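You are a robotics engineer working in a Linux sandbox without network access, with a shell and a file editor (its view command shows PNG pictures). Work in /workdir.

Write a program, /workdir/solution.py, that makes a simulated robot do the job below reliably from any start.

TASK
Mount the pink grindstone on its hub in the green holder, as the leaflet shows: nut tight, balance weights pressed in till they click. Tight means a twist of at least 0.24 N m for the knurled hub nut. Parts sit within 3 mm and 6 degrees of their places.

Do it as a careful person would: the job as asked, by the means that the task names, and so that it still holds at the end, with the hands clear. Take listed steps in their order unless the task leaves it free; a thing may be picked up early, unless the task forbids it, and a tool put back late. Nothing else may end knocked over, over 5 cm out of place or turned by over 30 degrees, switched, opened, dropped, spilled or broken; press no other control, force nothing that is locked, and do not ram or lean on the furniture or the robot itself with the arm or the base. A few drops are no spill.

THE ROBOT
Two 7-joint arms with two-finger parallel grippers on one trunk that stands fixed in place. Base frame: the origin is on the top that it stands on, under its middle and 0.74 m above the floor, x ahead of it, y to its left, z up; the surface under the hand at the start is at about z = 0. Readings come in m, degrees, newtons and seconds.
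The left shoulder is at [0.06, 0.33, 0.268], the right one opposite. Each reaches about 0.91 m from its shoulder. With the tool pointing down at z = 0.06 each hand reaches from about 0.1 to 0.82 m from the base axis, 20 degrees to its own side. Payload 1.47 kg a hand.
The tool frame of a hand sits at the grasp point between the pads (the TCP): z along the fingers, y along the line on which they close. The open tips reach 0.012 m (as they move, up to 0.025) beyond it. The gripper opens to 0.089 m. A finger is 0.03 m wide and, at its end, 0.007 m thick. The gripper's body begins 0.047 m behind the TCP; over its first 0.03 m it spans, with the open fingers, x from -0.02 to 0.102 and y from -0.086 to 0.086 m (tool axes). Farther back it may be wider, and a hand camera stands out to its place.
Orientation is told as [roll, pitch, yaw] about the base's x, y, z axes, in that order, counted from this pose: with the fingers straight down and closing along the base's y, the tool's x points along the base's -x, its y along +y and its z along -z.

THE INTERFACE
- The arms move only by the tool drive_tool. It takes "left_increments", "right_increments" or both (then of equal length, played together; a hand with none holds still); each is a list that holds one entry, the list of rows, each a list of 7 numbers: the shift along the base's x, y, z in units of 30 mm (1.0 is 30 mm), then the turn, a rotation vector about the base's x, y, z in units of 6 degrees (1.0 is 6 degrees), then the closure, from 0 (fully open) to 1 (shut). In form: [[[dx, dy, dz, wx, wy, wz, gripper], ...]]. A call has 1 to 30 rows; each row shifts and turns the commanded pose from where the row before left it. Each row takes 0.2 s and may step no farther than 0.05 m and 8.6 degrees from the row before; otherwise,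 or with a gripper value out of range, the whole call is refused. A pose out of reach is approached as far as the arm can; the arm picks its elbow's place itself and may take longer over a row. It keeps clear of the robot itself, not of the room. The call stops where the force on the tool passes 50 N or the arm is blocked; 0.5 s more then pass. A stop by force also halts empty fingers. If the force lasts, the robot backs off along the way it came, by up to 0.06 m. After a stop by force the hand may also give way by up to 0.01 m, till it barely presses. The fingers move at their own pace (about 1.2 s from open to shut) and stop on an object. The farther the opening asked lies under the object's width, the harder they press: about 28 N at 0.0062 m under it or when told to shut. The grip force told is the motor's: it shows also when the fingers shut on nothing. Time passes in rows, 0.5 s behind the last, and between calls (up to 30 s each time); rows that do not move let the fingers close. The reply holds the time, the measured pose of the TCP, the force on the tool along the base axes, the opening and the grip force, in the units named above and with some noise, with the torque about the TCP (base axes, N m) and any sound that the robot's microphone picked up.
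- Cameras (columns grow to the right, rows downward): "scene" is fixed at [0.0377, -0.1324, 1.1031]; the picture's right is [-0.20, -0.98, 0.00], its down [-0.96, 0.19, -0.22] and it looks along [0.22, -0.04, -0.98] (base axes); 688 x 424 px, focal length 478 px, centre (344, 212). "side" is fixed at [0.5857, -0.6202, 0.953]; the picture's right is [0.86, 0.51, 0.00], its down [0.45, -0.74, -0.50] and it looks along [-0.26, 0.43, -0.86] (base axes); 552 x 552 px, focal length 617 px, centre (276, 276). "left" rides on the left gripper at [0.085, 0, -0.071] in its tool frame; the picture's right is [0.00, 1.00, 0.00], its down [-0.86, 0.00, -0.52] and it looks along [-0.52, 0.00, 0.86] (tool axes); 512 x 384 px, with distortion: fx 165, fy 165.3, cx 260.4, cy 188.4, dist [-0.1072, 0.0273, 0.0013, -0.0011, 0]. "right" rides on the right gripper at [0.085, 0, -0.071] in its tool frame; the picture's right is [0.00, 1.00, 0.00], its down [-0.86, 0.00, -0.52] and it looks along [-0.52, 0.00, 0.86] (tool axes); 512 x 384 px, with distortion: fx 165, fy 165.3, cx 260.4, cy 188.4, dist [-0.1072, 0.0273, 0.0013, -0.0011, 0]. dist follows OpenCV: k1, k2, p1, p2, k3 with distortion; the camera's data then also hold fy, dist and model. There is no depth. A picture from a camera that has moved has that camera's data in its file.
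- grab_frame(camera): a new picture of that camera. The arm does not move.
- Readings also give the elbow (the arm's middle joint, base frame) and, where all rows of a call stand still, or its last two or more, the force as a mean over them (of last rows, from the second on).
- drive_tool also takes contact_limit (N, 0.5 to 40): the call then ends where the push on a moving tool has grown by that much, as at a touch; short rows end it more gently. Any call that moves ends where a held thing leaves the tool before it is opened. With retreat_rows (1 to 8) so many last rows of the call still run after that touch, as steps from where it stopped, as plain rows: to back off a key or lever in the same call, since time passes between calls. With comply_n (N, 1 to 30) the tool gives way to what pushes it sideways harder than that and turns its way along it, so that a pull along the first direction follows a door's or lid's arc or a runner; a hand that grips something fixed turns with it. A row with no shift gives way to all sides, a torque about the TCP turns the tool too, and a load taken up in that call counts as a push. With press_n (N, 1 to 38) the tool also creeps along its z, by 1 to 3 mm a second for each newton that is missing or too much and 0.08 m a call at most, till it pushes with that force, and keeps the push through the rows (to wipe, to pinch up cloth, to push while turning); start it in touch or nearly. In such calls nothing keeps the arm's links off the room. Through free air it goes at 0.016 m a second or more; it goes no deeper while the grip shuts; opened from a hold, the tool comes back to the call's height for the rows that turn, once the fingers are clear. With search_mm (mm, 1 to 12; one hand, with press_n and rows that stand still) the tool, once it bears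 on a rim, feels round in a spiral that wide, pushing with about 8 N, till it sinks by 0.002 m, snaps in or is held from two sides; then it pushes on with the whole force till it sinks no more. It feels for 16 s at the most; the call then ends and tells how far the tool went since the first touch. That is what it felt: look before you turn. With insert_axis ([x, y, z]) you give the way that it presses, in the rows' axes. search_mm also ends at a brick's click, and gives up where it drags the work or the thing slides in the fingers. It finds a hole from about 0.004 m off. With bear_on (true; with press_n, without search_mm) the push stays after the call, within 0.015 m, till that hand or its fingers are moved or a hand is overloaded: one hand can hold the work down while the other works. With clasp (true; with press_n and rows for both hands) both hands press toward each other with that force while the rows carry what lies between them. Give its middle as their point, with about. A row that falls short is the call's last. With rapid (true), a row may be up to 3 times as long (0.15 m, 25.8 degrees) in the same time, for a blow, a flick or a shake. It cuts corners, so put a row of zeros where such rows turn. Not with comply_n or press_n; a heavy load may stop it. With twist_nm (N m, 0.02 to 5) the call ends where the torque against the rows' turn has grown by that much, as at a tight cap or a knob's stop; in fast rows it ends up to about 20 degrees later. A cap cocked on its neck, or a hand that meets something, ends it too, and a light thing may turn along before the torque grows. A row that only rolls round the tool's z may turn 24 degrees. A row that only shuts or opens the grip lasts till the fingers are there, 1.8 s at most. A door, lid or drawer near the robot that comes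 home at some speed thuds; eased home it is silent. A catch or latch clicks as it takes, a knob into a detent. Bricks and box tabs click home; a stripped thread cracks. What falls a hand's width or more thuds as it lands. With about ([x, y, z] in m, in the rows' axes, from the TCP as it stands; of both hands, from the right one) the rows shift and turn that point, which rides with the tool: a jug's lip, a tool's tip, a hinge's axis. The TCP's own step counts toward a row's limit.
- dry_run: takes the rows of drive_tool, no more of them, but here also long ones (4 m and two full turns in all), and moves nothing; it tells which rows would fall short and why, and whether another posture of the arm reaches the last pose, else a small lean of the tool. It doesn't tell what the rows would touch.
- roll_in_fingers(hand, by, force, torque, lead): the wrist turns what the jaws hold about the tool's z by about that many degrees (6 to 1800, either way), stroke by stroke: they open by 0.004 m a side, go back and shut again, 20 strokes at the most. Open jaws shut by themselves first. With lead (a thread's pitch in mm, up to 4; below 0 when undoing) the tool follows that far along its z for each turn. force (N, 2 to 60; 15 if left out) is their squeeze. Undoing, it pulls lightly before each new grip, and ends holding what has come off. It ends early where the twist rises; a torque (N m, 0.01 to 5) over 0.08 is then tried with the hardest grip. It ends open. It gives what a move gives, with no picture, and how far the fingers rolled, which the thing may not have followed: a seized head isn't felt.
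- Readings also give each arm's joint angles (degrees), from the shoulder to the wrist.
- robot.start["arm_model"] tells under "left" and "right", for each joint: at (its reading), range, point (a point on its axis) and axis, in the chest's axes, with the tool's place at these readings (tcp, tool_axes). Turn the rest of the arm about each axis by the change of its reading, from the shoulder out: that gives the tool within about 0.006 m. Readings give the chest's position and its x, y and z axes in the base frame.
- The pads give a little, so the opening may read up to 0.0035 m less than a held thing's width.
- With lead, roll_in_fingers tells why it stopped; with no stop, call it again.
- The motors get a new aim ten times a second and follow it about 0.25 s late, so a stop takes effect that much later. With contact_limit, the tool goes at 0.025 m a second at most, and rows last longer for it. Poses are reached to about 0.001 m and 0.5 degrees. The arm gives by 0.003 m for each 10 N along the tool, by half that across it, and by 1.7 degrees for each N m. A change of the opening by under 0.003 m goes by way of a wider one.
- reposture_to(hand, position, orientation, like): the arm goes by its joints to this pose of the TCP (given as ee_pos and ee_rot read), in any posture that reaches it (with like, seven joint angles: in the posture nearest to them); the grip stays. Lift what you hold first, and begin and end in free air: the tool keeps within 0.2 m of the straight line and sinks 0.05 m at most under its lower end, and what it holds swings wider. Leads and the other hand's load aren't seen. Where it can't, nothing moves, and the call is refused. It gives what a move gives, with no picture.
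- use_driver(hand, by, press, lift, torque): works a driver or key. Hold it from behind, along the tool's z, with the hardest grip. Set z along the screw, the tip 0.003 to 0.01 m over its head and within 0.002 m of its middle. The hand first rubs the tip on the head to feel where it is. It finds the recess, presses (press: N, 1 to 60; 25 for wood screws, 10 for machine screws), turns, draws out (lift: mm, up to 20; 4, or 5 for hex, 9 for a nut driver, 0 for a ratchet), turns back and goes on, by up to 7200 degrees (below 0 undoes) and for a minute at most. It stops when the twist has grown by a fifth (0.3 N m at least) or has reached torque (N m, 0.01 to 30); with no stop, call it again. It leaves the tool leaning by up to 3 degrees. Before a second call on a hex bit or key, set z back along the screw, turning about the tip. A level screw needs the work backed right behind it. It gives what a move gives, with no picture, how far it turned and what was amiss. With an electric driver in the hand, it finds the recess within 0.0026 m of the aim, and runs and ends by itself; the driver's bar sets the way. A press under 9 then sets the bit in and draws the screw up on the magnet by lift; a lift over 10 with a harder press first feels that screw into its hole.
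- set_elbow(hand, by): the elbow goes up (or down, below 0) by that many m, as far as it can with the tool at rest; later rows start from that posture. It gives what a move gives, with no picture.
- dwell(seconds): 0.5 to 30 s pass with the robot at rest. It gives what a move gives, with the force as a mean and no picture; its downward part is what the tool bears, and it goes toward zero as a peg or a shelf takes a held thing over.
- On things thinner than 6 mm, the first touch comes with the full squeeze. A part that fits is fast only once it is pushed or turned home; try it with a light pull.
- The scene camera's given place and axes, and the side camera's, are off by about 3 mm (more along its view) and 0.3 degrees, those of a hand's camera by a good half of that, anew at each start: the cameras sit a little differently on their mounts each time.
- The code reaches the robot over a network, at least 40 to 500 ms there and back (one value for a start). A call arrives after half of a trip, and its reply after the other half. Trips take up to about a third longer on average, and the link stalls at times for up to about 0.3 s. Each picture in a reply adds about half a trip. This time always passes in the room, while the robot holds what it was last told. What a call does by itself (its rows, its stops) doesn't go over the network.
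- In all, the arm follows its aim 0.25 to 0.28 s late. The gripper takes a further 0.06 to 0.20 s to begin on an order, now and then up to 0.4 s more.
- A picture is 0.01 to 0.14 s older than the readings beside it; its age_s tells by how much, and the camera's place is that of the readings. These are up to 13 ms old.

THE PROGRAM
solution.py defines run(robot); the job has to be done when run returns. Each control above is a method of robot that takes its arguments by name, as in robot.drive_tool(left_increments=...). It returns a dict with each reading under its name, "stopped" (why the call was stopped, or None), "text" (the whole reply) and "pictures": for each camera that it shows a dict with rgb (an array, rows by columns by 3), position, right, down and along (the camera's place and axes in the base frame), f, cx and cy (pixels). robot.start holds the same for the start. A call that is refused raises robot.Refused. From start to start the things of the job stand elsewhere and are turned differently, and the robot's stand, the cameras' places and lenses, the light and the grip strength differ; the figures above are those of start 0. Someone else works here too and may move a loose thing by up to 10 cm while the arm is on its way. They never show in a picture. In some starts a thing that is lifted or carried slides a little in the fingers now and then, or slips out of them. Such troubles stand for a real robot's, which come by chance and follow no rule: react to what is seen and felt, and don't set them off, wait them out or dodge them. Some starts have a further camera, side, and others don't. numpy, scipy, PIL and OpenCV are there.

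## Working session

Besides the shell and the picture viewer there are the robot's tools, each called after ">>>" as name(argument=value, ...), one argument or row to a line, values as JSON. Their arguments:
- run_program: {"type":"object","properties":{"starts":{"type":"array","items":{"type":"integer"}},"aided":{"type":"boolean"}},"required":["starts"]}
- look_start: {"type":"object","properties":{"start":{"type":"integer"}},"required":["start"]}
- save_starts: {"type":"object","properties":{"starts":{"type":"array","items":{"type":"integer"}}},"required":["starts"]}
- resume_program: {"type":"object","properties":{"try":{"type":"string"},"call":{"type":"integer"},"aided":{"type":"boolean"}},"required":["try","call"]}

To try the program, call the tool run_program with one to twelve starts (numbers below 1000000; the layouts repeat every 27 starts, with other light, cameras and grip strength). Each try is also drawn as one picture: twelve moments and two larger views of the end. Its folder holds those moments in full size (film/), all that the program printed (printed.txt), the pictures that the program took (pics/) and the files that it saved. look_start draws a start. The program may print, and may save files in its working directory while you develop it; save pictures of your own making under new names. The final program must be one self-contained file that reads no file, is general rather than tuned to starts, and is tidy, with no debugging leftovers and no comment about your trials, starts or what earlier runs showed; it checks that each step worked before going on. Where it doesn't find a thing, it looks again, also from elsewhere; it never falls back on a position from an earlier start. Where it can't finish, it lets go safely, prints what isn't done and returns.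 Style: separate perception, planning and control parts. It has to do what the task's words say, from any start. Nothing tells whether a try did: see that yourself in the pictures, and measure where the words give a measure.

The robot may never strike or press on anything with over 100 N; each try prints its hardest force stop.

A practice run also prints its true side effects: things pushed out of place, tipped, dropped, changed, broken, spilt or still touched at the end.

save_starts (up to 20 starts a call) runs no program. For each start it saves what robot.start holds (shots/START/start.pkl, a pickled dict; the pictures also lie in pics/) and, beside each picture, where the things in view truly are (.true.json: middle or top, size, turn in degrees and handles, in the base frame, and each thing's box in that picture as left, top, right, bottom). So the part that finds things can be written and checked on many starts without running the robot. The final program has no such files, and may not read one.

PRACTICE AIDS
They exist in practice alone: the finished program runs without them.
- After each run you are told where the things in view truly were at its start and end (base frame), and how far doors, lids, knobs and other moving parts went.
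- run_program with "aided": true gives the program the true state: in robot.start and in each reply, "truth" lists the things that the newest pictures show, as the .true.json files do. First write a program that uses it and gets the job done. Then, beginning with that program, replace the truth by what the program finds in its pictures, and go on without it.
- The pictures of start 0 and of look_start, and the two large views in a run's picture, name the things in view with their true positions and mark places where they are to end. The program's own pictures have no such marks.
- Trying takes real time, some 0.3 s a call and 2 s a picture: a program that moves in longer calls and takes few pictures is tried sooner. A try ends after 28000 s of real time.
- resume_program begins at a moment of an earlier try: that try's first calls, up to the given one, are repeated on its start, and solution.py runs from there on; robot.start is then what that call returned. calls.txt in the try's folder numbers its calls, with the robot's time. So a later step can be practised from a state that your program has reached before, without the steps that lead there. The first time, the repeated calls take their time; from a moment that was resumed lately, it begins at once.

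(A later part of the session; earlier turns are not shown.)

View /workdir/w/a.png

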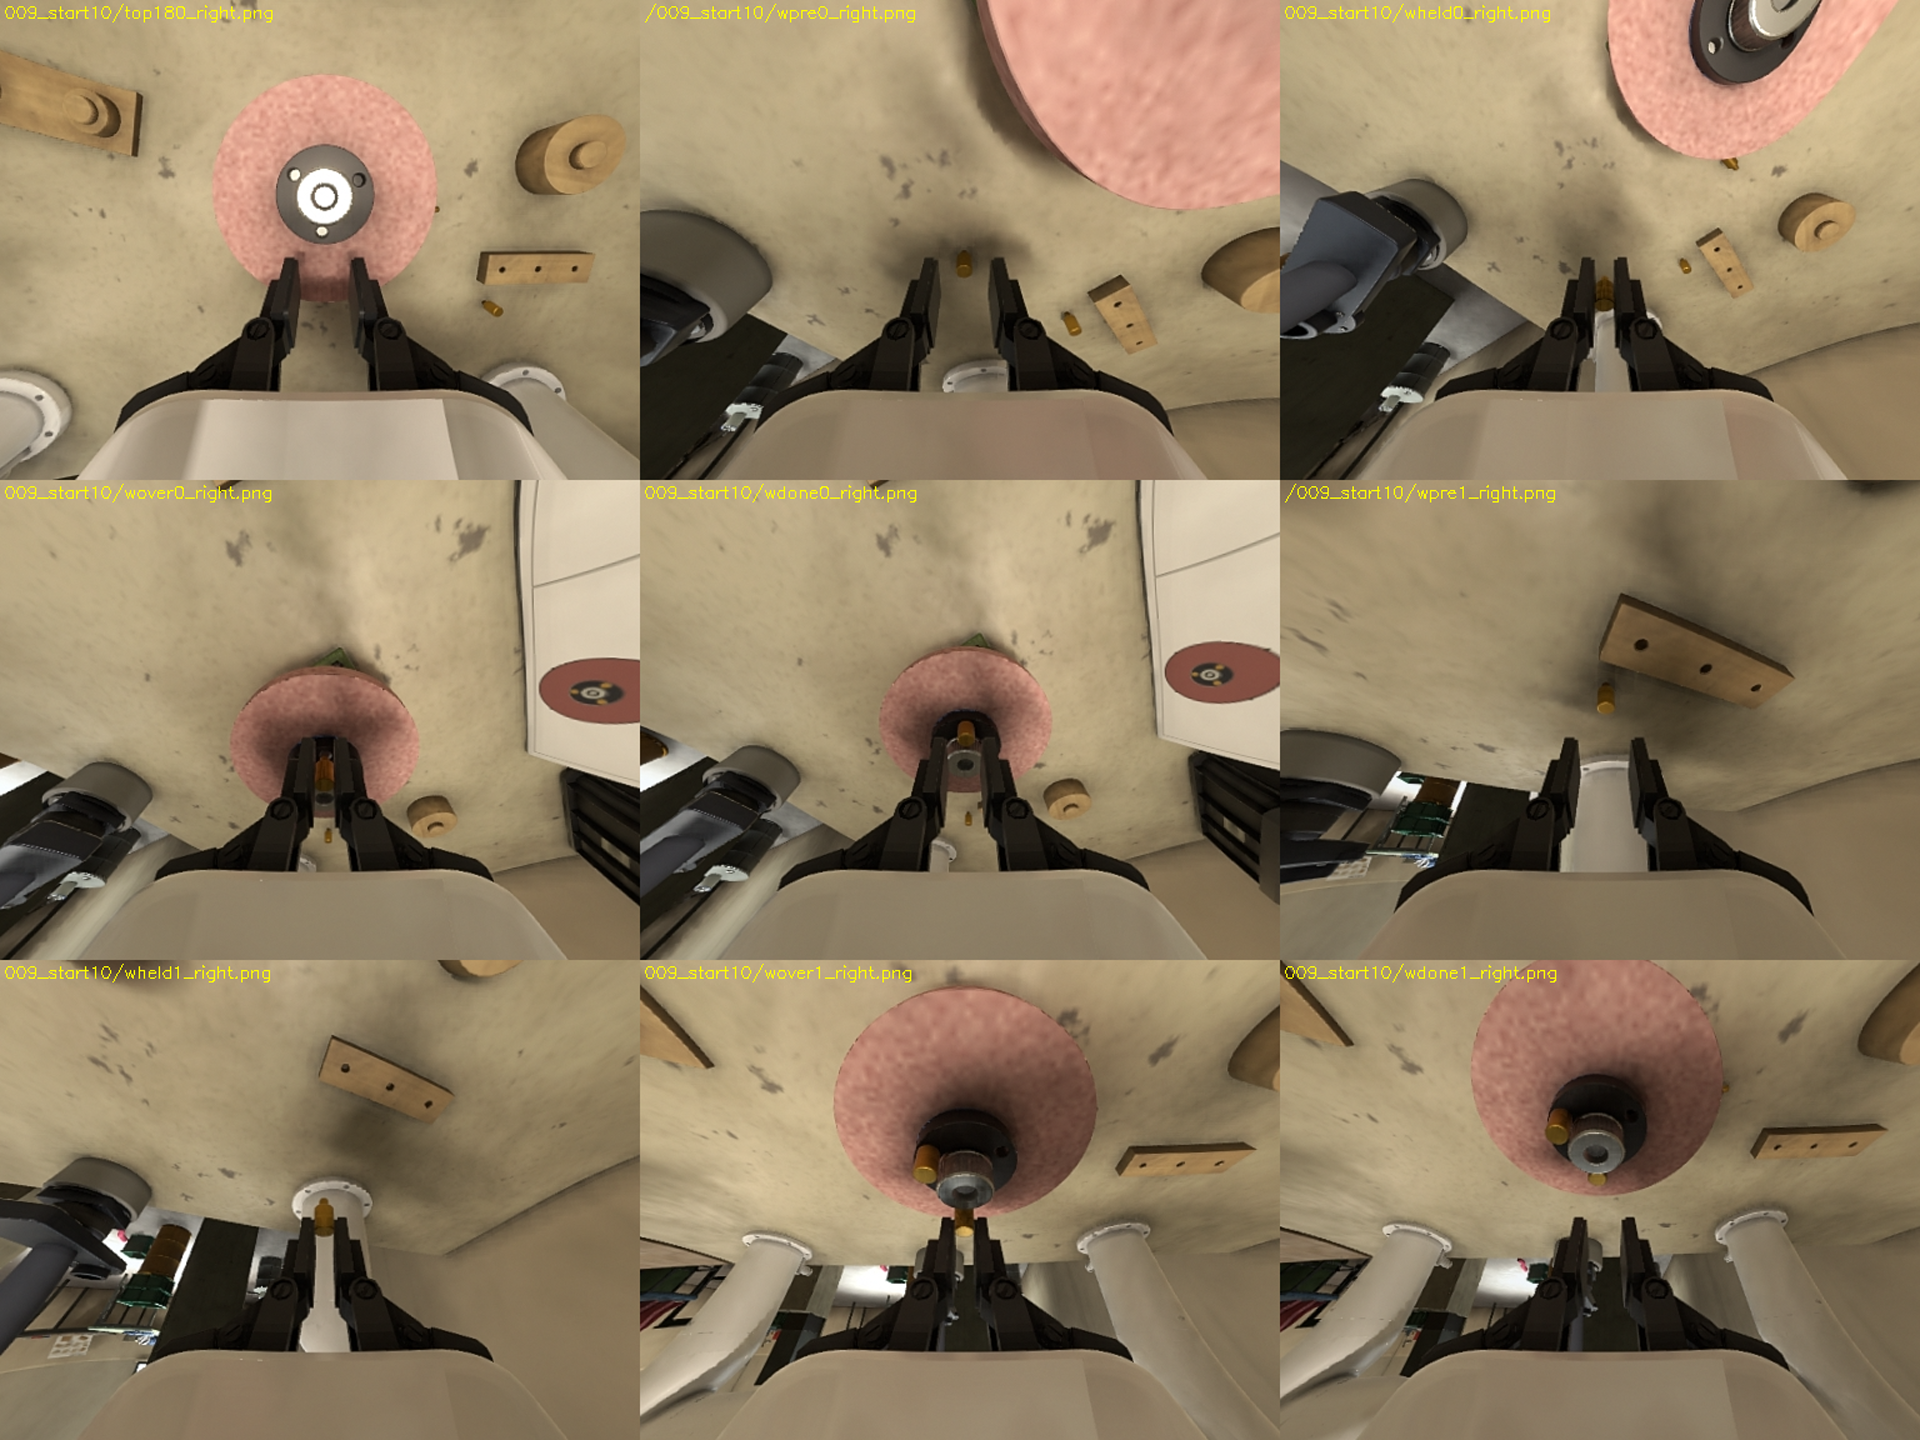

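```bash
cd /workdir && ls && ls w runs shots shots/0 shots/0/pics && cat w/lib0.py
```

```text
pics
runs
shots
solution.py
start0
w
runs:
003_start0
004_start10
005_start10
006_start10
007_start10
008_start10
009_start10
010_start10

shots:
0
1
10
11
12
13
15
16
17
18
19
2
20
21
22
23
24
26
3
4
5
6
7
8
9

shots/0:
pics
start.pkl

shots/0/pics:
000_left.json
000_left.png
000_left.true.json
000_right.json
000_right.png
000_right.true.json
000_scene.json
000_scene.png
000_scene.true.json
000_side.json
000_side.png
000_side.true.json

w:
a.png
b.png
c.png
e1.py
e2.py
e3.py
e4.py
e5.py
e6.py
e7.py
e8.py
lib0.py
meas.py
mont.py
pr.sh
t.py
import numpy as np, cv2, pickle
from scipy.spatial.transform import Rotation as Rot
R0=np.diag([-1.,1,-1])
def rpy(r,p,y): return Rot.from_euler('xyz',[r,p,y],degrees=True).as_matrix()@R0
class B:
    def __init__(s,robot):
        s.r=robot; s.s=robot.start; s.g={'left':0.,'right':0.}; s.n=0; s.truth=robot.start.get('truth')
    def pos(s,h): return np.array(s.s[h+'_ee_pos'])
    def rot(s,h): return rpy(*s.s[h+'_ee_rot'])
    def up(s,o,h=None,say=True):
        s.s=o
        if say and h:
            print(h,'t',o['time_s'],o[h+'_ee_pos'],o[h+'_ee_rot'],'F',o[h+'_contact_force'],'M',o[h+'_moment'],'w',o[h+'_gripper_width'],o[h+'_gripper_force'],'q',o[h+'_joint angles'],'STOP' if o['stopped'] else '',o['stopped'] or '')
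            for l in o['text'].split('\n'):
                if not l.startswith(('left_','right_','chest','time_s')): print('   >',l)
        return o
    def rows(s,h,p,R,step=0.04,astep=8):
        p0=s.pos(h);Rc=s.rot(h)
        d=np.array(p)-p0
        w=Rot.from_matrix(R@Rc.T).as_rotvec(degrees=True) if R is not None else np.zeros(3)
        n=int(max(1,np.ceil(np.linalg.norm(d)/step),np.ceil(np.linalg.norm(w)/astep)))
        return [[*(d/n/0.03),*(w/n/6),s.g[h]] for i in range(n)]
    def move(s,h,p,R=None,g=None,step=0.04,astep=8,**kw):
        if g is not None: s.g[h]=g
        rows=s.rows(h,p,R,step,astep)
        for i in range(0,len(rows),30):
            o=s.up(s.r.drive_tool(**{h+'_increments':[[list(map(float,r)) for r in rows[i:i+30]]]},**kw),h)
            if o['stopped']: break
        return o
    def grip(s,h,g,n=1,**kw):
        s.g[h]=g
        return s.up(s.r.drive_tool(**{h+'_increments':[[[0,0,0,0,0,0,float(g)]]*n]},**kw),h)
    def pic(s,c,name=None):
        o=s.r.grab_frame(camera=c); p=o['pictures'][c]
        name=name or f'p{s.n:02d}'; s.n+=1
        cv2.imwrite(f'{name}_{c}.png',p['rgb'][:,:,::-1]); pickle.dump((p,{k:v for k,v in o.items() if k!='pictures'}),open(f'{name}_{c}.pkl','wb'))
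        return p
CAM=np.array([0.085,0,-0.071]); CAX=np.array([-0.5166,0,0.8562])
def campose(target,dist,R):
    return np.array(target)-R@CAX*dist-R@CAM
class Cam:
    def __init__(s,p):
        s.p=p; s.o=np.array(p['position'],float); A=np.array([p['right'],p['down'],p['along']],float)
        u,_,vt=np.linalg.svd(A); s.A=u@vt
        s.K=np.array([[p['f'],0,p['cx']],[0,p.get('fy',p['f']),p['cy']],[0,0,1.]]); s.d=np.array(p.get('dist',np.zeros(5)),float)
    def proj(s,P):
        P=np.asarray(P,float); q=(P.reshape(-1,3)-s.o)@s.A.T
        return cv2.projectPoints(q,np.zeros(3),np.zeros(3),s.K,s.d)[0].reshape(P.shape[:-1]+(2,))
    def ray(s,uv):
        n=cv2.undistortPointsIter(np.array(uv,float).reshape(-1,1,2),s.K,s.d,None,None,(3,50,1e-9)).reshape(-1,2)
        return np.c_[n,np.ones(len(n))]@s.A
    def onz(s,uv,z):
        r=s.ray(uv); return s.o+r*((z-s.o[2])/r[:,2])[:,None]
    def plane(s,c,ex,ey,half,res):
        t=np.arange(-half,half+1e-9,res); P=np.array(c)+t[None,:,None]*np.array(ex)+t[:,None,None]*np.array(ey)
        uv=s.proj(P).astype(np.float32)
        return cv2.remap(s.p['rgb'],uv[...,0],uv[...,1],cv2.INTER_CUBIC)
class Kin:
    def __init__(s,start,h):
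        m=start['arm_model'][h]; C=np.array(start['chest axes']).T; c=np.array(start['chest position'])
        s.q0=np.array(m['at']); s.lim=np.array(m['range']); s.pt=np.array(m['point'])@C.T+c
        s.ax=np.array(m['axis'])@C.T; s.ax/=np.linalg.norm(s.ax,axis=1)[:,None]
        s.tcp=C@np.array(m['tcp'])+c; s.T=C@np.array(m['tool_axes']).T; s.h=h
    def fk(s,q):
        R=np.eye(3);t=np.zeros(3);P=[];A=[]
        Rs=Rot.from_rotvec(s.ax*np.radians(np.array(q)-s.q0)[:,None]).as_matrix()
        for i in range(7):
            P.append(R@s.pt[i]+t);A.append(R@s.ax[i])
            t=t+R@(s.pt[i]-Rs[i]@s.pt[i]);R=R@Rs[i]
        return R@s.tcp+t,R@s.T,np.array(P),np.array(A)
    def ik(s,p,R,q,w=None):
        q=np.array(q,float); w=np.ones(7) if w is None else np.array(w)
        for i in range(100):
            x,X,P,A=s.fk(q)
            e=np.r_[np.array(p)-x,0.3*Rot.from_matrix(R@X.T).as_rotvec()]
            if np.linalg.norm(e)<1e-4: return q,0
            J=np.r_[np.cross(A,x-P).T,0.3*A.T]*w
            dq=w*(J.T@np.linalg.solve(J@J.T+1e-4*np.eye(6),e)); dq*=min(1,0.3/np.abs(dq).max())
            q=np.clip(q+np.degrees(dq),s.lim[:,0],s.lim[:,1])
        return q,np.linalg.norm(e)
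def seed(k,p,R):
    sg=-1 if k.h=='left' else 1
    w=np.array(p)-R[:,2]*0.247; sh=k.pt[0]
    phi=np.degrees(np.arctan2(w[1]-sh[1],w[0]-sh[0])); psi=np.degrees(np.arctan2(-R[0,1],R[1,1]))
    q7=(phi-psi)%360-180
    return np.array([sg*phi,0,0,110,0,70,np.clip(sg*q7,-170,170)])
def go(b,h,p,R):
    k=Kin(b.r.start,h) if 'arm_model' in b.r.start else KIN[h]
    best=None
    for f in (1,-1):
        s=seed(k,p,R); s[6]*=f
        q,e=k.ik(p,R,s,[1,1,0.4,1,1,1,1])
        if best is None or e<best[1]: best=(q,e)
    q,e=best
    eul=Rot.from_matrix(R@R0.T).as_euler('xyz',degrees=True)
    print('go',h,np.round(p,3),q.round(0),round(e,4))
    return b.up(b.r.reposture_to(hand=h,position=[float(x) for x in p],orientation=eul.tolist(),like=q.tolist()),h)
def raw(b,h,d,n=1,w=(0,0,0),**kw):
    return b.up(b.r.drive_tool(**{h+'_increments':[[[*map(float,np.array(d)/n/0.03),*map(float,np.array(w)/n/6),b.g[h]]]*n]},**kw),h)
def tr(b,*names,cam='scene'):
    o=b.r.grab_frame(camera=cam)
    for t in o['truth']:
        if any(n in t['name'] for n in names): print('  TRUTH',t)
def G(w): return float(np.clip(1-w/0.0888,0,1))
def tip(w): return np.sqrt(0.055**2-(w/2-0.009)**2)-0.03
_S= {'arm_model': {'left': {'at': [27.9, 7.85, 12.06, 95.52, -1.68, 76.8, -139.77], 'range': [[-175.0, 175.0], [-116.0, 118.0], [-175.0, 175.0], [-3.0, 181.0], [-175.0, 175.0], [-95.0, 178.0], [-175.0, 175.0]], 'point': [[0.06, 0.33, 0.0], [0.06, 0.33, 0.0], [0.0954, 0.3113, 0.2903], [0.1352, 0.2778, 0.2833], [0.4048, 0.0527, 0.2805], [0.4048, 0.0527, 0.2805], [0.4628, 0.0036, 0.1835]], 'axis': [[0.0, 0.0, -1.0], [0.4679, 0.8838, 0.0], [-0.1208, 0.0639, -0.9906], [0.6405, 0.7675, -0.0286], [-0.7433, 0.6288, 0.2283], [0.6459, 0.7634, 0.0001], [0.0, 0.0, 1.0]], 'slides': [False, False, False, False, False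, False, False], 'tcp': [0.4628, 0.0036, 0.0337], 'tool_axes': [[-1.0, 0.0, 0.0], [0.0, 1.0, 0.0], [0.0, 0.0, -1.0]]}, 'right': {'at': [73.21, -53.0, -38.23, 125.08, -30.07, 99.6, -137.7], 'range': [[-175.0, 175.0], [-116.0, 118.0], [-175.0, 175.0], [-3.0, 181.0], [-175.0, 175.0], [-95.0, 178.0], [-175.0, 175.0]], 'point': [[0.06, -0.33, 0.0], [0.06, -0.33, 0.0], [-0.0076, -0.554, 0.1764], [0.0307, -0.5396, 0.2093], [0.2982, -0.3486, 0.3328], [0.2982, -0.3486, 0.3328], [0.3545, -0.2974, 0.2358]], 'axis': [[0.0, 0.0, 1.0], [-0.9574, 0.2889, 0.0], [-0.2307, -0.7645, 0.6019], [-0.6445, 0.5835, 0.4941], [0.7291, 0.6636, 0.1674], [-0.6731, 0.7395, 0.0001], [0.0003, 0.0005, -1.0]], 'slides': [False, False, False, False, False, False, False], 'tcp': [0.3545, -0.2974, 0.086], 'tool_axes': [[-1.0, -0.0001, -0.0003], [-0.0001, 1.0, 0.0005], [0.0003, 0.0005, -1.0]]}}, 'chest axes': [[1.0, 0.0, 0.0], [0.0, 1.0, 0.0], [0.0, 0.0, 1.0]], 'chest position': [0.0001, -0.0002, 0.2679]}
KIN={h:Kin(_S,h) for h in ('left','right')}
def raw2(b,dl,dr,n=1,w=(0,0,0),**kw):
    f=lambda h,d:[[[*map(float,np.array(d)/n/0.03),*map(float,np.array(w)/n/6),b.g[h]]]*n]
    o=b.r.drive_tool(left_increments=f('left',dl),right_increments=f('right',dr),**kw)
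    b.up(o,'left'); return b.up(o,'right')
```

```bash
cd /workdir && cat w/mont.py w/meas.py w/pr.sh; for i in 4 5 6 7 8; do echo "#### e$i"; cat w/e$i.py; done
```

```text
import cv2,numpy as np,glob,sys
def mont(files,cols,out,scale=1):
    ims=[cv2.imread(f) if isinstance(f,str) else f for f in files]
    h=max(i.shape[0] for i in ims);w=max(i.shape[1] for i in ims)
    rows=(len(ims)+cols-1)//cols
    M=np.zeros((rows*h,cols*w,3),np.uint8)
    for k,i in enumerate(ims):
        M[k//cols*h:k//cols*h+i.shape[0],k%cols*w:k%cols*w+i.shape[1]]=i
        if isinstance(files[k],str): cv2.putText(M,files[k][-28:],(k%cols*w+3,k//cols*h+14),0,0.45,(0,255,255),1)
    if scale!=1: M=cv2.resize(M,None,fx=scale,fy=scale,interpolation=cv2.INTER_CUBIC if scale>1 else cv2.INTER_AREA)
    cv2.imwrite(out,M)
if __name__=='__main__':
    mont(sys.argv[4:],int(sys.argv[2]),sys.argv[1],float(sys.argv[3]))
from lib0 import *
from mont import mont
def grid(im,half,res,step=0.005):
    im=np.ascontiguousarray(im[:,:,::-1]); ov=im.copy(); n=im.shape[0]
    for k in range(-int(half/step),int(half/step)+1):
        x=int(round((k*step+half)/res)); col=(0,0,255) if k==0 else (255,255,0)
        cv2.line(ov,(x,0),(x,n),col,1);cv2.line(ov,(0,x),(n,x),col,1)
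    im=cv2.addWeighted(im,0.75,ov,0.25,0)
    for k in range(-int(half/step),int(half/step)+1):
        x=int(round((k*step+half)/res))
        if k%2==0:
            cv2.putText(im,str(int(round(k*step*1000))),(x-8,12),0,0.4,(0,255,255),1);cv2.putText(im,str(int(round(-k*step*1000))),(0,x+4),0,0.4,(0,255,255),1)
    return im
def load(f): return Cam(pickle.load(open(f,'rb'))[0])
def side(f,c,half):
    cam=load(f); d=np.array(c)-cam.o; d[2]=0; d/=np.linalg.norm(d); ex=np.cross(d,[0,0,1])
    return grid(cam.plane(c,ex,[0,0,-1],half,half/320),half,half/320)
def top(f,c,half,yaw=0):
    cam=load(f); a=np.radians(yaw)
    return grid(cam.plane(c,[np.cos(a),np.sin(a),0],[np.sin(a),-np.cos(a),0],half,half/320),half,half/320)
if __name__=='__main__':
    D='../runs/004_start10/'
    mont([side(D+'hubside_right.pkl',[0.203,0.226,0.03],0.045),side(D+'wside_right.pkl',[0.179,-0.137,0.01],0.02),side(D+'wside_right.pkl',[0.13,-0.104,0.01],0.02),
    top(D+'flangetop_left.pkl',[0.279,0.067,0.012],0.035),top(D+'blottop_left.pkl',[0.41,0.142,0.022],0.035),top(D+'nuttop_right.pkl',[0.13,-0.104,0.019],0.02),
    top(D+'wheeltop_right.pkl',[0.369,-0.309,0.046],0.02),top(D+'holdtop_left.pkl',[0.33,-0.068,0.04],0.04),top(D+'hubside_right.pkl',[0.203,0.226,0.0],0.04,-147)],3,'a.png')
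d=$(ls -d /workdir/runs/* | tail -1); echo $d; grep -v "^   > .*joints allow\|^   > stopped" $d/printed.txt | sed 's/ q \[[^]]*\]//' | cut -c1-${1:-220}
#### e4
def run(robot):
    b=B(robot); h='left'
    go(b,'right',[0.3,-0.55,0.25],rpy(0,0,150))
    R=rpy(0,-25,-147+270)
    b.grip(h,G(0.05))
    go(b,h,[0.203,0.226,0.13],R)
    print(robot.dry_run(left_increments=[[[0,0,-0.075/0.03,0,0,0,0.]]])['text'])
    raw(b,h,[0,0,-0.07],10,contact_limit=5)
    b.pic(h,'hubpre')
    b.grip(h,1)
    raw(b,h,[0,0,0],4)
    raw(b,h,[0,0,0.08],5)
    raw(b,h,[0,0,0],4)
    b.pic(h,'hubheld'); tr(b,'hub',cam=h)
    R=rpy(0,-25,180)
    go(b,h,[0.3308,-0.075,0.13],R)
    b.pic(h,'hubover'); tr(b,'hub',cam=h)
    raw(b,h,[0,0,-0.07],20,contact_limit=5); tr(b,'hub',cam=h)
    raw(b,h,[0,0,0.002],1)
    for s in (1,-1):
        raw(b,h,[0,0,0],30,w=(0,0,30*s),twist_nm=0.3); tr(b,'hub',cam=h)
    b.move(h,b.pos(h),R)
    for s in (1,-1):
        raw(b,h,[0.01*s,0,0],20,contact_limit=5)
    b.move(h,[0.3308,-0.075,b.pos(h)[2]],R)
    raw(b,h,[0,0,-0.01],10,contact_limit=5)
    b.grip(h,G(0.075)); raw(b,h,[0,0,0.07],3); tr(b,'hub',cam=h); b.pic(h,'hubin')
    R=rpy(0,0,90-14)
    go(b,h,[0.41,0.142,0.1],R)
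    b.move(h,[0.41,0.142,0.017+tip(0.058)],R,step=0.01,contact_limit=5)
    b.grip(h,G(0.055)); raw(b,h,[0,0,0.01],3);raw(b,h,[0,0,0.09],3); tr(b,'card',cam=h); b.pic(h,'blotheld')
    go(b,h,[0.3308,-0.075,0.135],R);b.pic(h,'blotover')
    raw(b,h,[0,0,-0.08],30,contact_limit=4);tr(b,'card','hub',cam=h)
    b.grip(h,G(0.075)); raw(b,h,[0,0,0.09],3); tr(b,'hub','card',cam=h); b.pic(h,'blotin')
#### e5
def run(robot):
    b=B(robot); c=np.array([0.369,-0.309,0]); th=33; u=np.array([0,1.,0]); Z=np.array([0,0,1.])
    b.grip('left',0)
    RL=rpy(0,th,90);RR=rpy(0,th,-90)
    go(b,'left',c+u*0.093+Z*0.1,RL);go(b,'right',c-u*0.093+Z*0.1,RR)
    b.pic('left','wpre');b.pic('right','wpre')
    raw2(b,-Z*0.078,-Z*0.078,10,contact_limit=5)
    raw2(b,-u*0.016,u*0.016,5,contact_limit=5)
    raw2(b,-u*0.003,u*0.003,5)
    b.pic('side','wgrip')
    raw2(b,Z*0.02,Z*0.02,10); raw2(b,Z*0,Z*0,5); tr(b,'stone',cam='left')
    raw2(b,Z*0.07,Z*0.07,10); tr(b,'stone',cam='left')
    d=np.array([0.3303,-0.075,0])-c
    raw2(b,d,d,25); tr(b,'stone',cam='left'); b.pic('left','wover');b.pic('right','wover');b.pic('side','wover')
    raw2(b,-Z*0.03,-Z*0.03,10); tr(b,'stone',cam='left');b.pic('left','wover2')
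    for i in range(4):
        raw2(b,-Z*0.01,-Z*0.01,8); tr(b,'stone','hub',cam='left')
    raw2(b,u*0.025,-u*0.025,4); raw2(b,Z*0.08,Z*0.08,4);tr(b,'stone',cam='left');b.pic('left','wdone')
#### e6
def run(robot):
    b=B(robot); h='left'; H=np.array([0.3307,-0.075,0]); Z=np.array([0,0,1.])
    go(b,'right',[0.3,-0.5,0.25],rpy(0,0,150))
    R=rpy(0,0,90-14)
    b.grip(h,G(0.075))
    go(b,h,[0.433,0.235,0.1],R)
    b.move(h,[0.433,0.235,0.018+tip(0.058)],R,step=0.01,contact_limit=5)
    b.grip(h,G(0.055)); raw(b,h,[0,0,0.01],3);raw(b,h,[0,0,0.11],3)
    go(b,h,H+Z*0.135,R)
    raw(b,h,[0,0,-0.05],20,contact_limit=4);tr(b,'card','hub',cam=h)
    b.grip(h,G(0.075)); raw(b,h,[0,0,0.07],3); tr(b,'hub','card',cam=h); b.pic(h,'blotin')
    R=rpy(0,0,120)
    go(b,h,[0.279,0.067,0.1],R)
    b.move(h,[0.279,0.067,0.003+tip(0.058)],R,step=0.01,contact_limit=5)
    b.grip(h,1); raw(b,h,[0,0,0.12],4);raw(b,h,[0,0,0],4); b.pic(h,'flheld')
    R=rpy(0,0,120+33)
    go(b,h,H+Z*0.135,R)
    raw(b,h,[0,0,-0.05],20,contact_limit=6);tr(b,'flange','hub',cam=h)
    raw(b,h,[0,0,0],5,press_n=10,search_mm=3);tr(b,'flange','hub',cam=h)
    b.grip(h,G(0.075)); raw(b,h,[0,0,0.07],3); tr(b,'hub','flange',cam=h); b.pic(h,'flin')
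    go(b,h,[0.3,0.3,0.25],rpy(0,0,180))
    h='right';R=rpy(0,0,180)
    b.grip(h,G(0.05))
    go(b,h,[0.13,-0.104,0.12],R)
    print(robot.dry_run(right_increments=[[[0,0,-0.01/0.03,0,0,0,0.]]*9])['text'])
    b.move(h,[0.13,-0.104,0.005+tip(0.03)],R,step=0.01,contact_limit=5)
    b.grip(h,1); raw(b,h,[0,0,0.12],4);raw(b,h,[0,0,0],4); b.pic(h,'nutheld')
    R=rpy(0,0,220)
    go(b,h,H+Z*0.145,R);b.pic(h,'nutover'); tr(b,'hub',cam=h)
    raw(b,h,[0,0,-0.04],20,contact_limit=5);tr(b,'hub',cam=h)
    raw(b,h,[0,0,0],5,press_n=8,comply_n=2);tr(b,'hub',cam=h)
    for i in range(3):
        o=b.up(robot.roll_in_fingers(hand=h,by=1800,force=20,torque=0.35,lead=1.5),h);tr(b,'hub','flange',cam=h)
        if o['stopped']: break
    b.pic(h,'nutdone')
#### e7
import time
def run(robot):
    b=B(robot); h='right'; H=np.array([0.3303,-0.075,0]); Z=np.array([0,0,1.]); b.g[h]=G(0.045); print(time.time())
    b.grip(h,1)
    raw(b,h,[0,0,0],8)
    for i in range(4):
        raw(b,h,[0,0,0],2,w=(0,0,-0.5));raw(b,h,[0,0,0],8); tr(b,'hub',cam=h)
    b.grip(h,G(0.045))
    raw(b,h,[0,0,0.04],3)
    b.grip(h,G(0.03))
    for yaw in (180,270):
        R=rpy(0,20,yaw); go(b,h,H+Z*0.23-R@CAM,R); raw(b,h,[0,0,-0.02],3);b.pic(h,f'top{yaw}')
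    raw(b,h,[0,0,0.04],3)
    for k,(W,yaw,ang,side) in enumerate([((0.179,-0.137),230,56,-1),((0.21,-0.262),200,176,1)]):
        tilt=0 if k==0 else -20
        R=rpy(0,tilt,yaw); off=np.array([side*0.0105,0,0.025]); W=np.array([*W,0.009+0.009*k])
        p=W-R@off
        go(b,h,p+Z*0.11,R)
        b.move(h,p+Z*0.03,R); b.pic(h,f'wpre{k}')
        b.move(h,p,R,step=0.005)
        b.grip(h,G(0.016));b.grip(h,1); raw(b,h,[0,0,0.12],4);b.pic(h,f'wheld{k}'); tr(b,'brass',cam=h)
        hole=H+0.022*np.array([np.cos(np.radians(ang)),np.sin(np.radians(ang)),0])
        R=rpy(0,tilt,ang+180 if side<0 else ang)
        p=hole+Z*(0.086+W[2])-R@off
        go(b,h,p+Z*0.03,R); raw(b,h,[0,0,-0.026],10,contact_limit=4); b.pic(h,f'wover{k}'); tr(b,'brass',cam=h)
        raw(b,h,[0,0,-0.012],12,contact_limit=4); tr(b,'brass',cam=h)
        raw(b,h,[0,0,0],6,press_n=8,comply_n=2)
        raw(b,h,[0,0,0],6,press_n=15,comply_n=2)
        raw(b,h,[0,0,0],6,press_n=25,comply_n=2); tr(b,'brass',cam=h)
        b.grip(h,G(0.02));raw(b,h,[0,0,0.05],4);b.pic(h,f'wdone{k}'); tr(b,'brass',cam=h);b.grip(h,G(0.03))
    print(time.time())
#### e8
def run(robot):
    b=B(robot); h='right'; H=np.array([0.3303,-0.075,0]); Z=np.array([0,0,1.]); b.g[h]=G(0.045)
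    raw(b,h,[0,0,0.04],3)
    b.grip(h,G(0.03))
    for k,(W,yaw,ang,side) in enumerate([((0.179,-0.137),230,56,-1),((0.21,-0.262),200,176,1)]):
        tilt=0 if k==0 else -20
        R=rpy(0,tilt,yaw); off=np.array([side*0.0105,0,0.025]); W=np.array([*W,0.009+0.003*k])
        p=W-R@off
        go(b,h,p+Z*0.11,R)
        raw(b,h,[0,0,-0.09],3);raw(b,h,[0,0,-0.02],5)
        b.grip(h,1); raw(b,h,[0,0,0.12],4)
        e=np.array([np.cos(np.radians(ang)),np.sin(np.radians(ang)),0])
        hole=H+0.022*e
        R=rpy(0,tilt,ang+180 if side<0 else ang)
        p=hole+Z*(0.086+W[2])-R@off
        go(b,h,p+Z*0.03,R); raw(b,h,[0,0,-0.026],10,contact_limit=4)
        for i in range(14):
            o=raw(b,h,[0,0,-0.001],1)
            if o[h+'_contact_force'][2]>10: break
        tr(b,'brass',cam=h)
        b.grip(h,G(0.02));raw(b,h,[0,0,0.03],4); tr(b,'brass',cam=h)
        b.grip(h,1); R=rpy(0,0,ang+180 if side<0 else ang)
        go(b,h,hole+e*0.011+Z*0.14,R)
        raw(b,h,[0,0,-0.02],15,contact_limit=15); tr(b,'brass',cam=h)
        raw(b,h,[0,0,0],5,press_n=15)
        raw(b,h,[0,0,0],2)
        raw(b,h,[0,0,0.03],4);b.grip(h,G(0.03)); tr(b,'brass',cam=h)
```

View /workdir/start0/pics/000_scene.png

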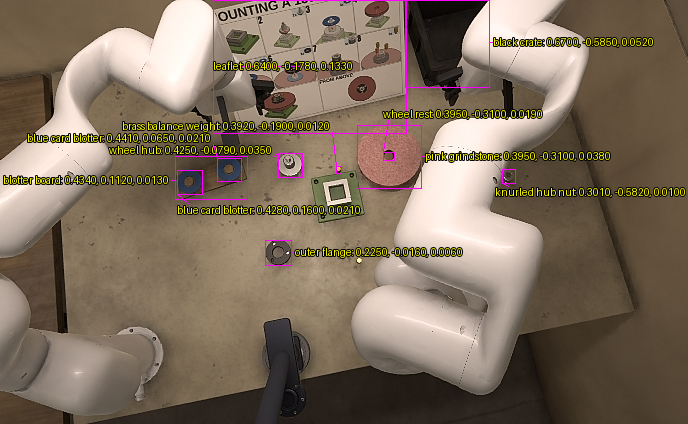

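View /workdir/start0/pics/000_side.png

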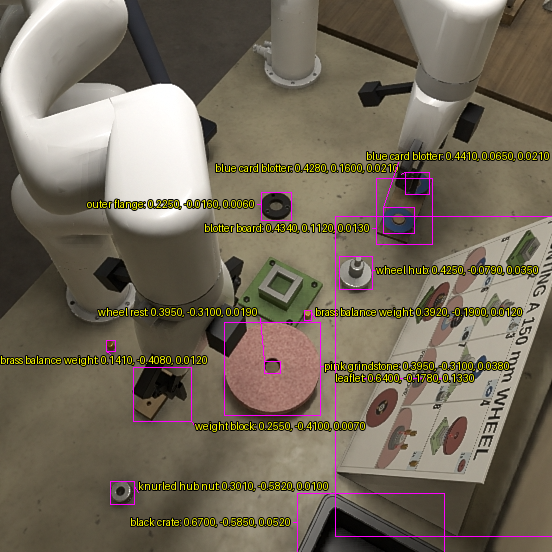

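```bash
cd /workdir && python3 w/mont.py w/a.png 3 0.9 $(for i in 0 1 2 3 4 5 6 7 8 9 10 11; do echo shots/$i/pics/000_scene.png; done) && python3 w/mont.py w/b.png 3 0.9 $(for i in 12 13 15 16 17 18 19 20 21 22 23 24 26; do echo shots/$i/pics/000_scene.png; done); cat shots/10/pics/000_scene.true.json; ls runs/*
```

```text
{"time_s": 0.0, "things": [{"name": "wheel hub", "centre": [0.203, 0.226, 0.035], "size": [0.058, 0.058, 0.069], "yaw": -147.0, "tilt": 0, "foot_top_z": [0.0, 0.069], "box": [216, 186, 244, 213]}, {"name": "blue card blotter", "centre": [0.433, 0.235, 0.021], "size": [0.058, 0.058, 0.002], "yaw": -104.0, "tilt": 0, "foot_top_z": [0.02, 0.022], "box": [237, 85, 263, 110]}, {"name": "pink grindstone", "centre": [0.369, -0.309, 0.038], "size": [0.15, 0.15, 0.016], "yaw": -99.0, "tilt": 0, "foot_top_z": [0.03, 0.046], "box": [457, 136, 530, 207]}, {"name": "blue card blotter", "centre": [0.41, 0.142, 0.021], "size": [0.058, 0.058, 0.002], "yaw": -104.0, "tilt": 0, "foot_top_z": [0.02, 0.022], "box": [276, 103, 302, 128]}, {"name": "outer flange", "centre": [0.279, 0.067, 0.006], "size": [0.058, 0.058, 0.012], "yaw": -123.0, "tilt": 0, "foot_top_z": [0.0, 0.012], "box": [297, 167, 324, 194]}, {"name": "knurled hub nut", "centre": [0.13, -0.104, 0.01], "size": [0.03, 0.03, 0.019], "yaw": -11.0, "tilt": 0, "foot_top_z": [0.0, 0.019], "box": [368, 257, 383, 271]}, {"name": "brass balance weight", "centre": [0.21, -0.262, 0.012], "size": [0.012, 0.012, 0.023], "yaw": 159.0, "tilt": 0, "foot_top_z": [0.0, 0.023], "box": [453, 238, 460, 245]}, {"name": "brass balance weight", "centre": [0.32, -0.198, 0.012], "size": [0.012, 0.012, 0.023], "yaw": -134.0, "tilt": 0, "foot_top_z": [0.0, 0.023], "box": [432, 182, 438, 189]}, {"name": "brass balance weight", "centre":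 [0.179, -0.137, 0.012], "size": [0.012, 0.012, 0.023], "yaw": -69.0, "tilt": 0, "foot_top_z": [0.0, 0.023], "box": [392, 241, 399, 247]}, {"name": "leaflet", "centre": [0.634, -0.068, 0.133], "size": [0.42, 0.193, 0.265], "yaw": -94.0, "tilt": 0, "foot_top_z": [0.0, 0.265], "box": [301, 0, 530, 105]}, {"name": "wheel rest", "centre": [0.369, -0.309, 0.019], "size": [0.068, 0.068, 0.037], "yaw": -99.0, "tilt": 0, "foot_top_z": [0.0, 0.037], "box": [488, 166, 498, 176]}, {"name": "blotter board", "centre": [0.422, 0.189, 0.013], "size": [0.16, 0.06, 0.025], "yaw": -104.0, "tilt": 0, "foot_top_z": [0.0, 0.025], "box": [232, 83, 309, 136]}, {"name": "weight block", "centre": [0.255, -0.31, 0.007], "size": [0.125, 0.034, 0.014], "yaw": -90.0, "tilt": 0, "foot_top_z": [0.0, 0.014], "box": [450, 212, 512, 239]}]}runs/003_start0:
calls.txt
film
film.png
leaf0_right.pkl
leaf0_right.png
leaf1_right.pkl
leaf1_right.png
leaf2_right.pkl
leaf2_right.png
leaf3_right.pkl
leaf3_right.png
leaf4_right.pkl
leaf4_right.png
leaf5_right.pkl
leaf5_right.png
leaf_right.pkl
leaf_right.png
p07_scene.pkl
p07_scene.png
p08_side.pkl
p08_side.png
pics
printed.txt
solution.py

runs/004_start10:
blotside_left.pkl
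blotside_left.png
blottop_left.pkl
blottop_left.png
calls.txt
film
film.png
flangeside_left.pkl
flangeside_left.png
flangetop_left.pkl
flangetop_left.png
holdside_left.pkl
holdside_left.png
holdtop_left.pkl
holdtop_left.png
hubside_right.pkl
hubside_right.png
hubtop_left.pkl
hubtop_left.png
nutside_right.pkl
nutside_right.png
nuttop_right.pkl
nuttop_right.png
pics
printed.txt
solution.py
wheelside_right.pkl
wheelside_right.png
wheeltop_right.pkl
wheeltop_right.png
wside_right.pkl
wside_right.png

runs/005_start10:
arm_right.pkl
arm_right.png
calls.txt
film
film.png
gx_0.6_right.pkl
gx_0.6_right.png
gx_0_right.pkl
gx_0_right.png
gx_shut_right.pkl
gx_shut_right.png
gy_open_right.pkl
gy_open_right.png
gy_shut_right.pkl
gy_shut_right.png
hold0_left.pkl
hold0_left.png
hold180_left.pkl
hold180_left.png
hold270_left.pkl
hold270_left.png
hold90_left.pkl
hold90_left.png
pics
printed.txt
solution.py

runs/006_start10:
blotheld_left.pkl
blotheld_left.png
blotin_left.pkl
blotin_left.png
blotover_left.pkl
blotover_left.png
calls.txt
film
film.png
hubheld_left.pkl
hubheld_left.png
hubin_left.pkl
hubin_left.png
hubover_left.pkl
hubover_left.png
hubpre_left.pkl
hubpre_left.png
pics
printed.txt
solution.py

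runs/007_start10:
calls.txt
film
film.png
pics
printed.txt
solution.py
wdone_left.pkl
wdone_left.png
wgrip_side.pkl
wgrip_side.png
wover2_left.pkl
wover2_left.png
wover_left.pkl
wover_left.png
wover_right.pkl
wover_right.png
wover_side.pkl
wover_side.png
wpre_left.pkl
wpre_left.png
wpre_right.pkl
wpre_right.png

runs/008_start10:
blotin_left.pkl
blotin_left.png
calls.txt
film
film.png
flheld_left.pkl
flheld_left.png
flin_left.pkl
flin_left.png
nutdone_right.pkl
nutdone_right.png
nutheld_right.pkl
nutheld_right.png
nutover_right.pkl
nutover_right.png
pics
printed.txt
solution.py

runs/009_start10:
calls.txt
film
film.png
pics
printed.txt
solution.py
top180_right.pkl
top180_right.png
top270_right.pkl
top270_right.png
wdone0_right.pkl
wdone0_right.png
wdone1_right.pkl
wdone1_right.png
wheld0_right.pkl
wheld0_right.png
wheld1_right.pkl
wheld1_right.png
wover0_right.pkl
wover0_right.png
wover1_right.pkl
wover1_right.png
wpre0_right.pkl
wpre0_right.png
wpre1_right.pkl
wpre1_right.png

runs/010_start10:
calls.txt
film
film.png
pics
printed.txt
solution.py
```

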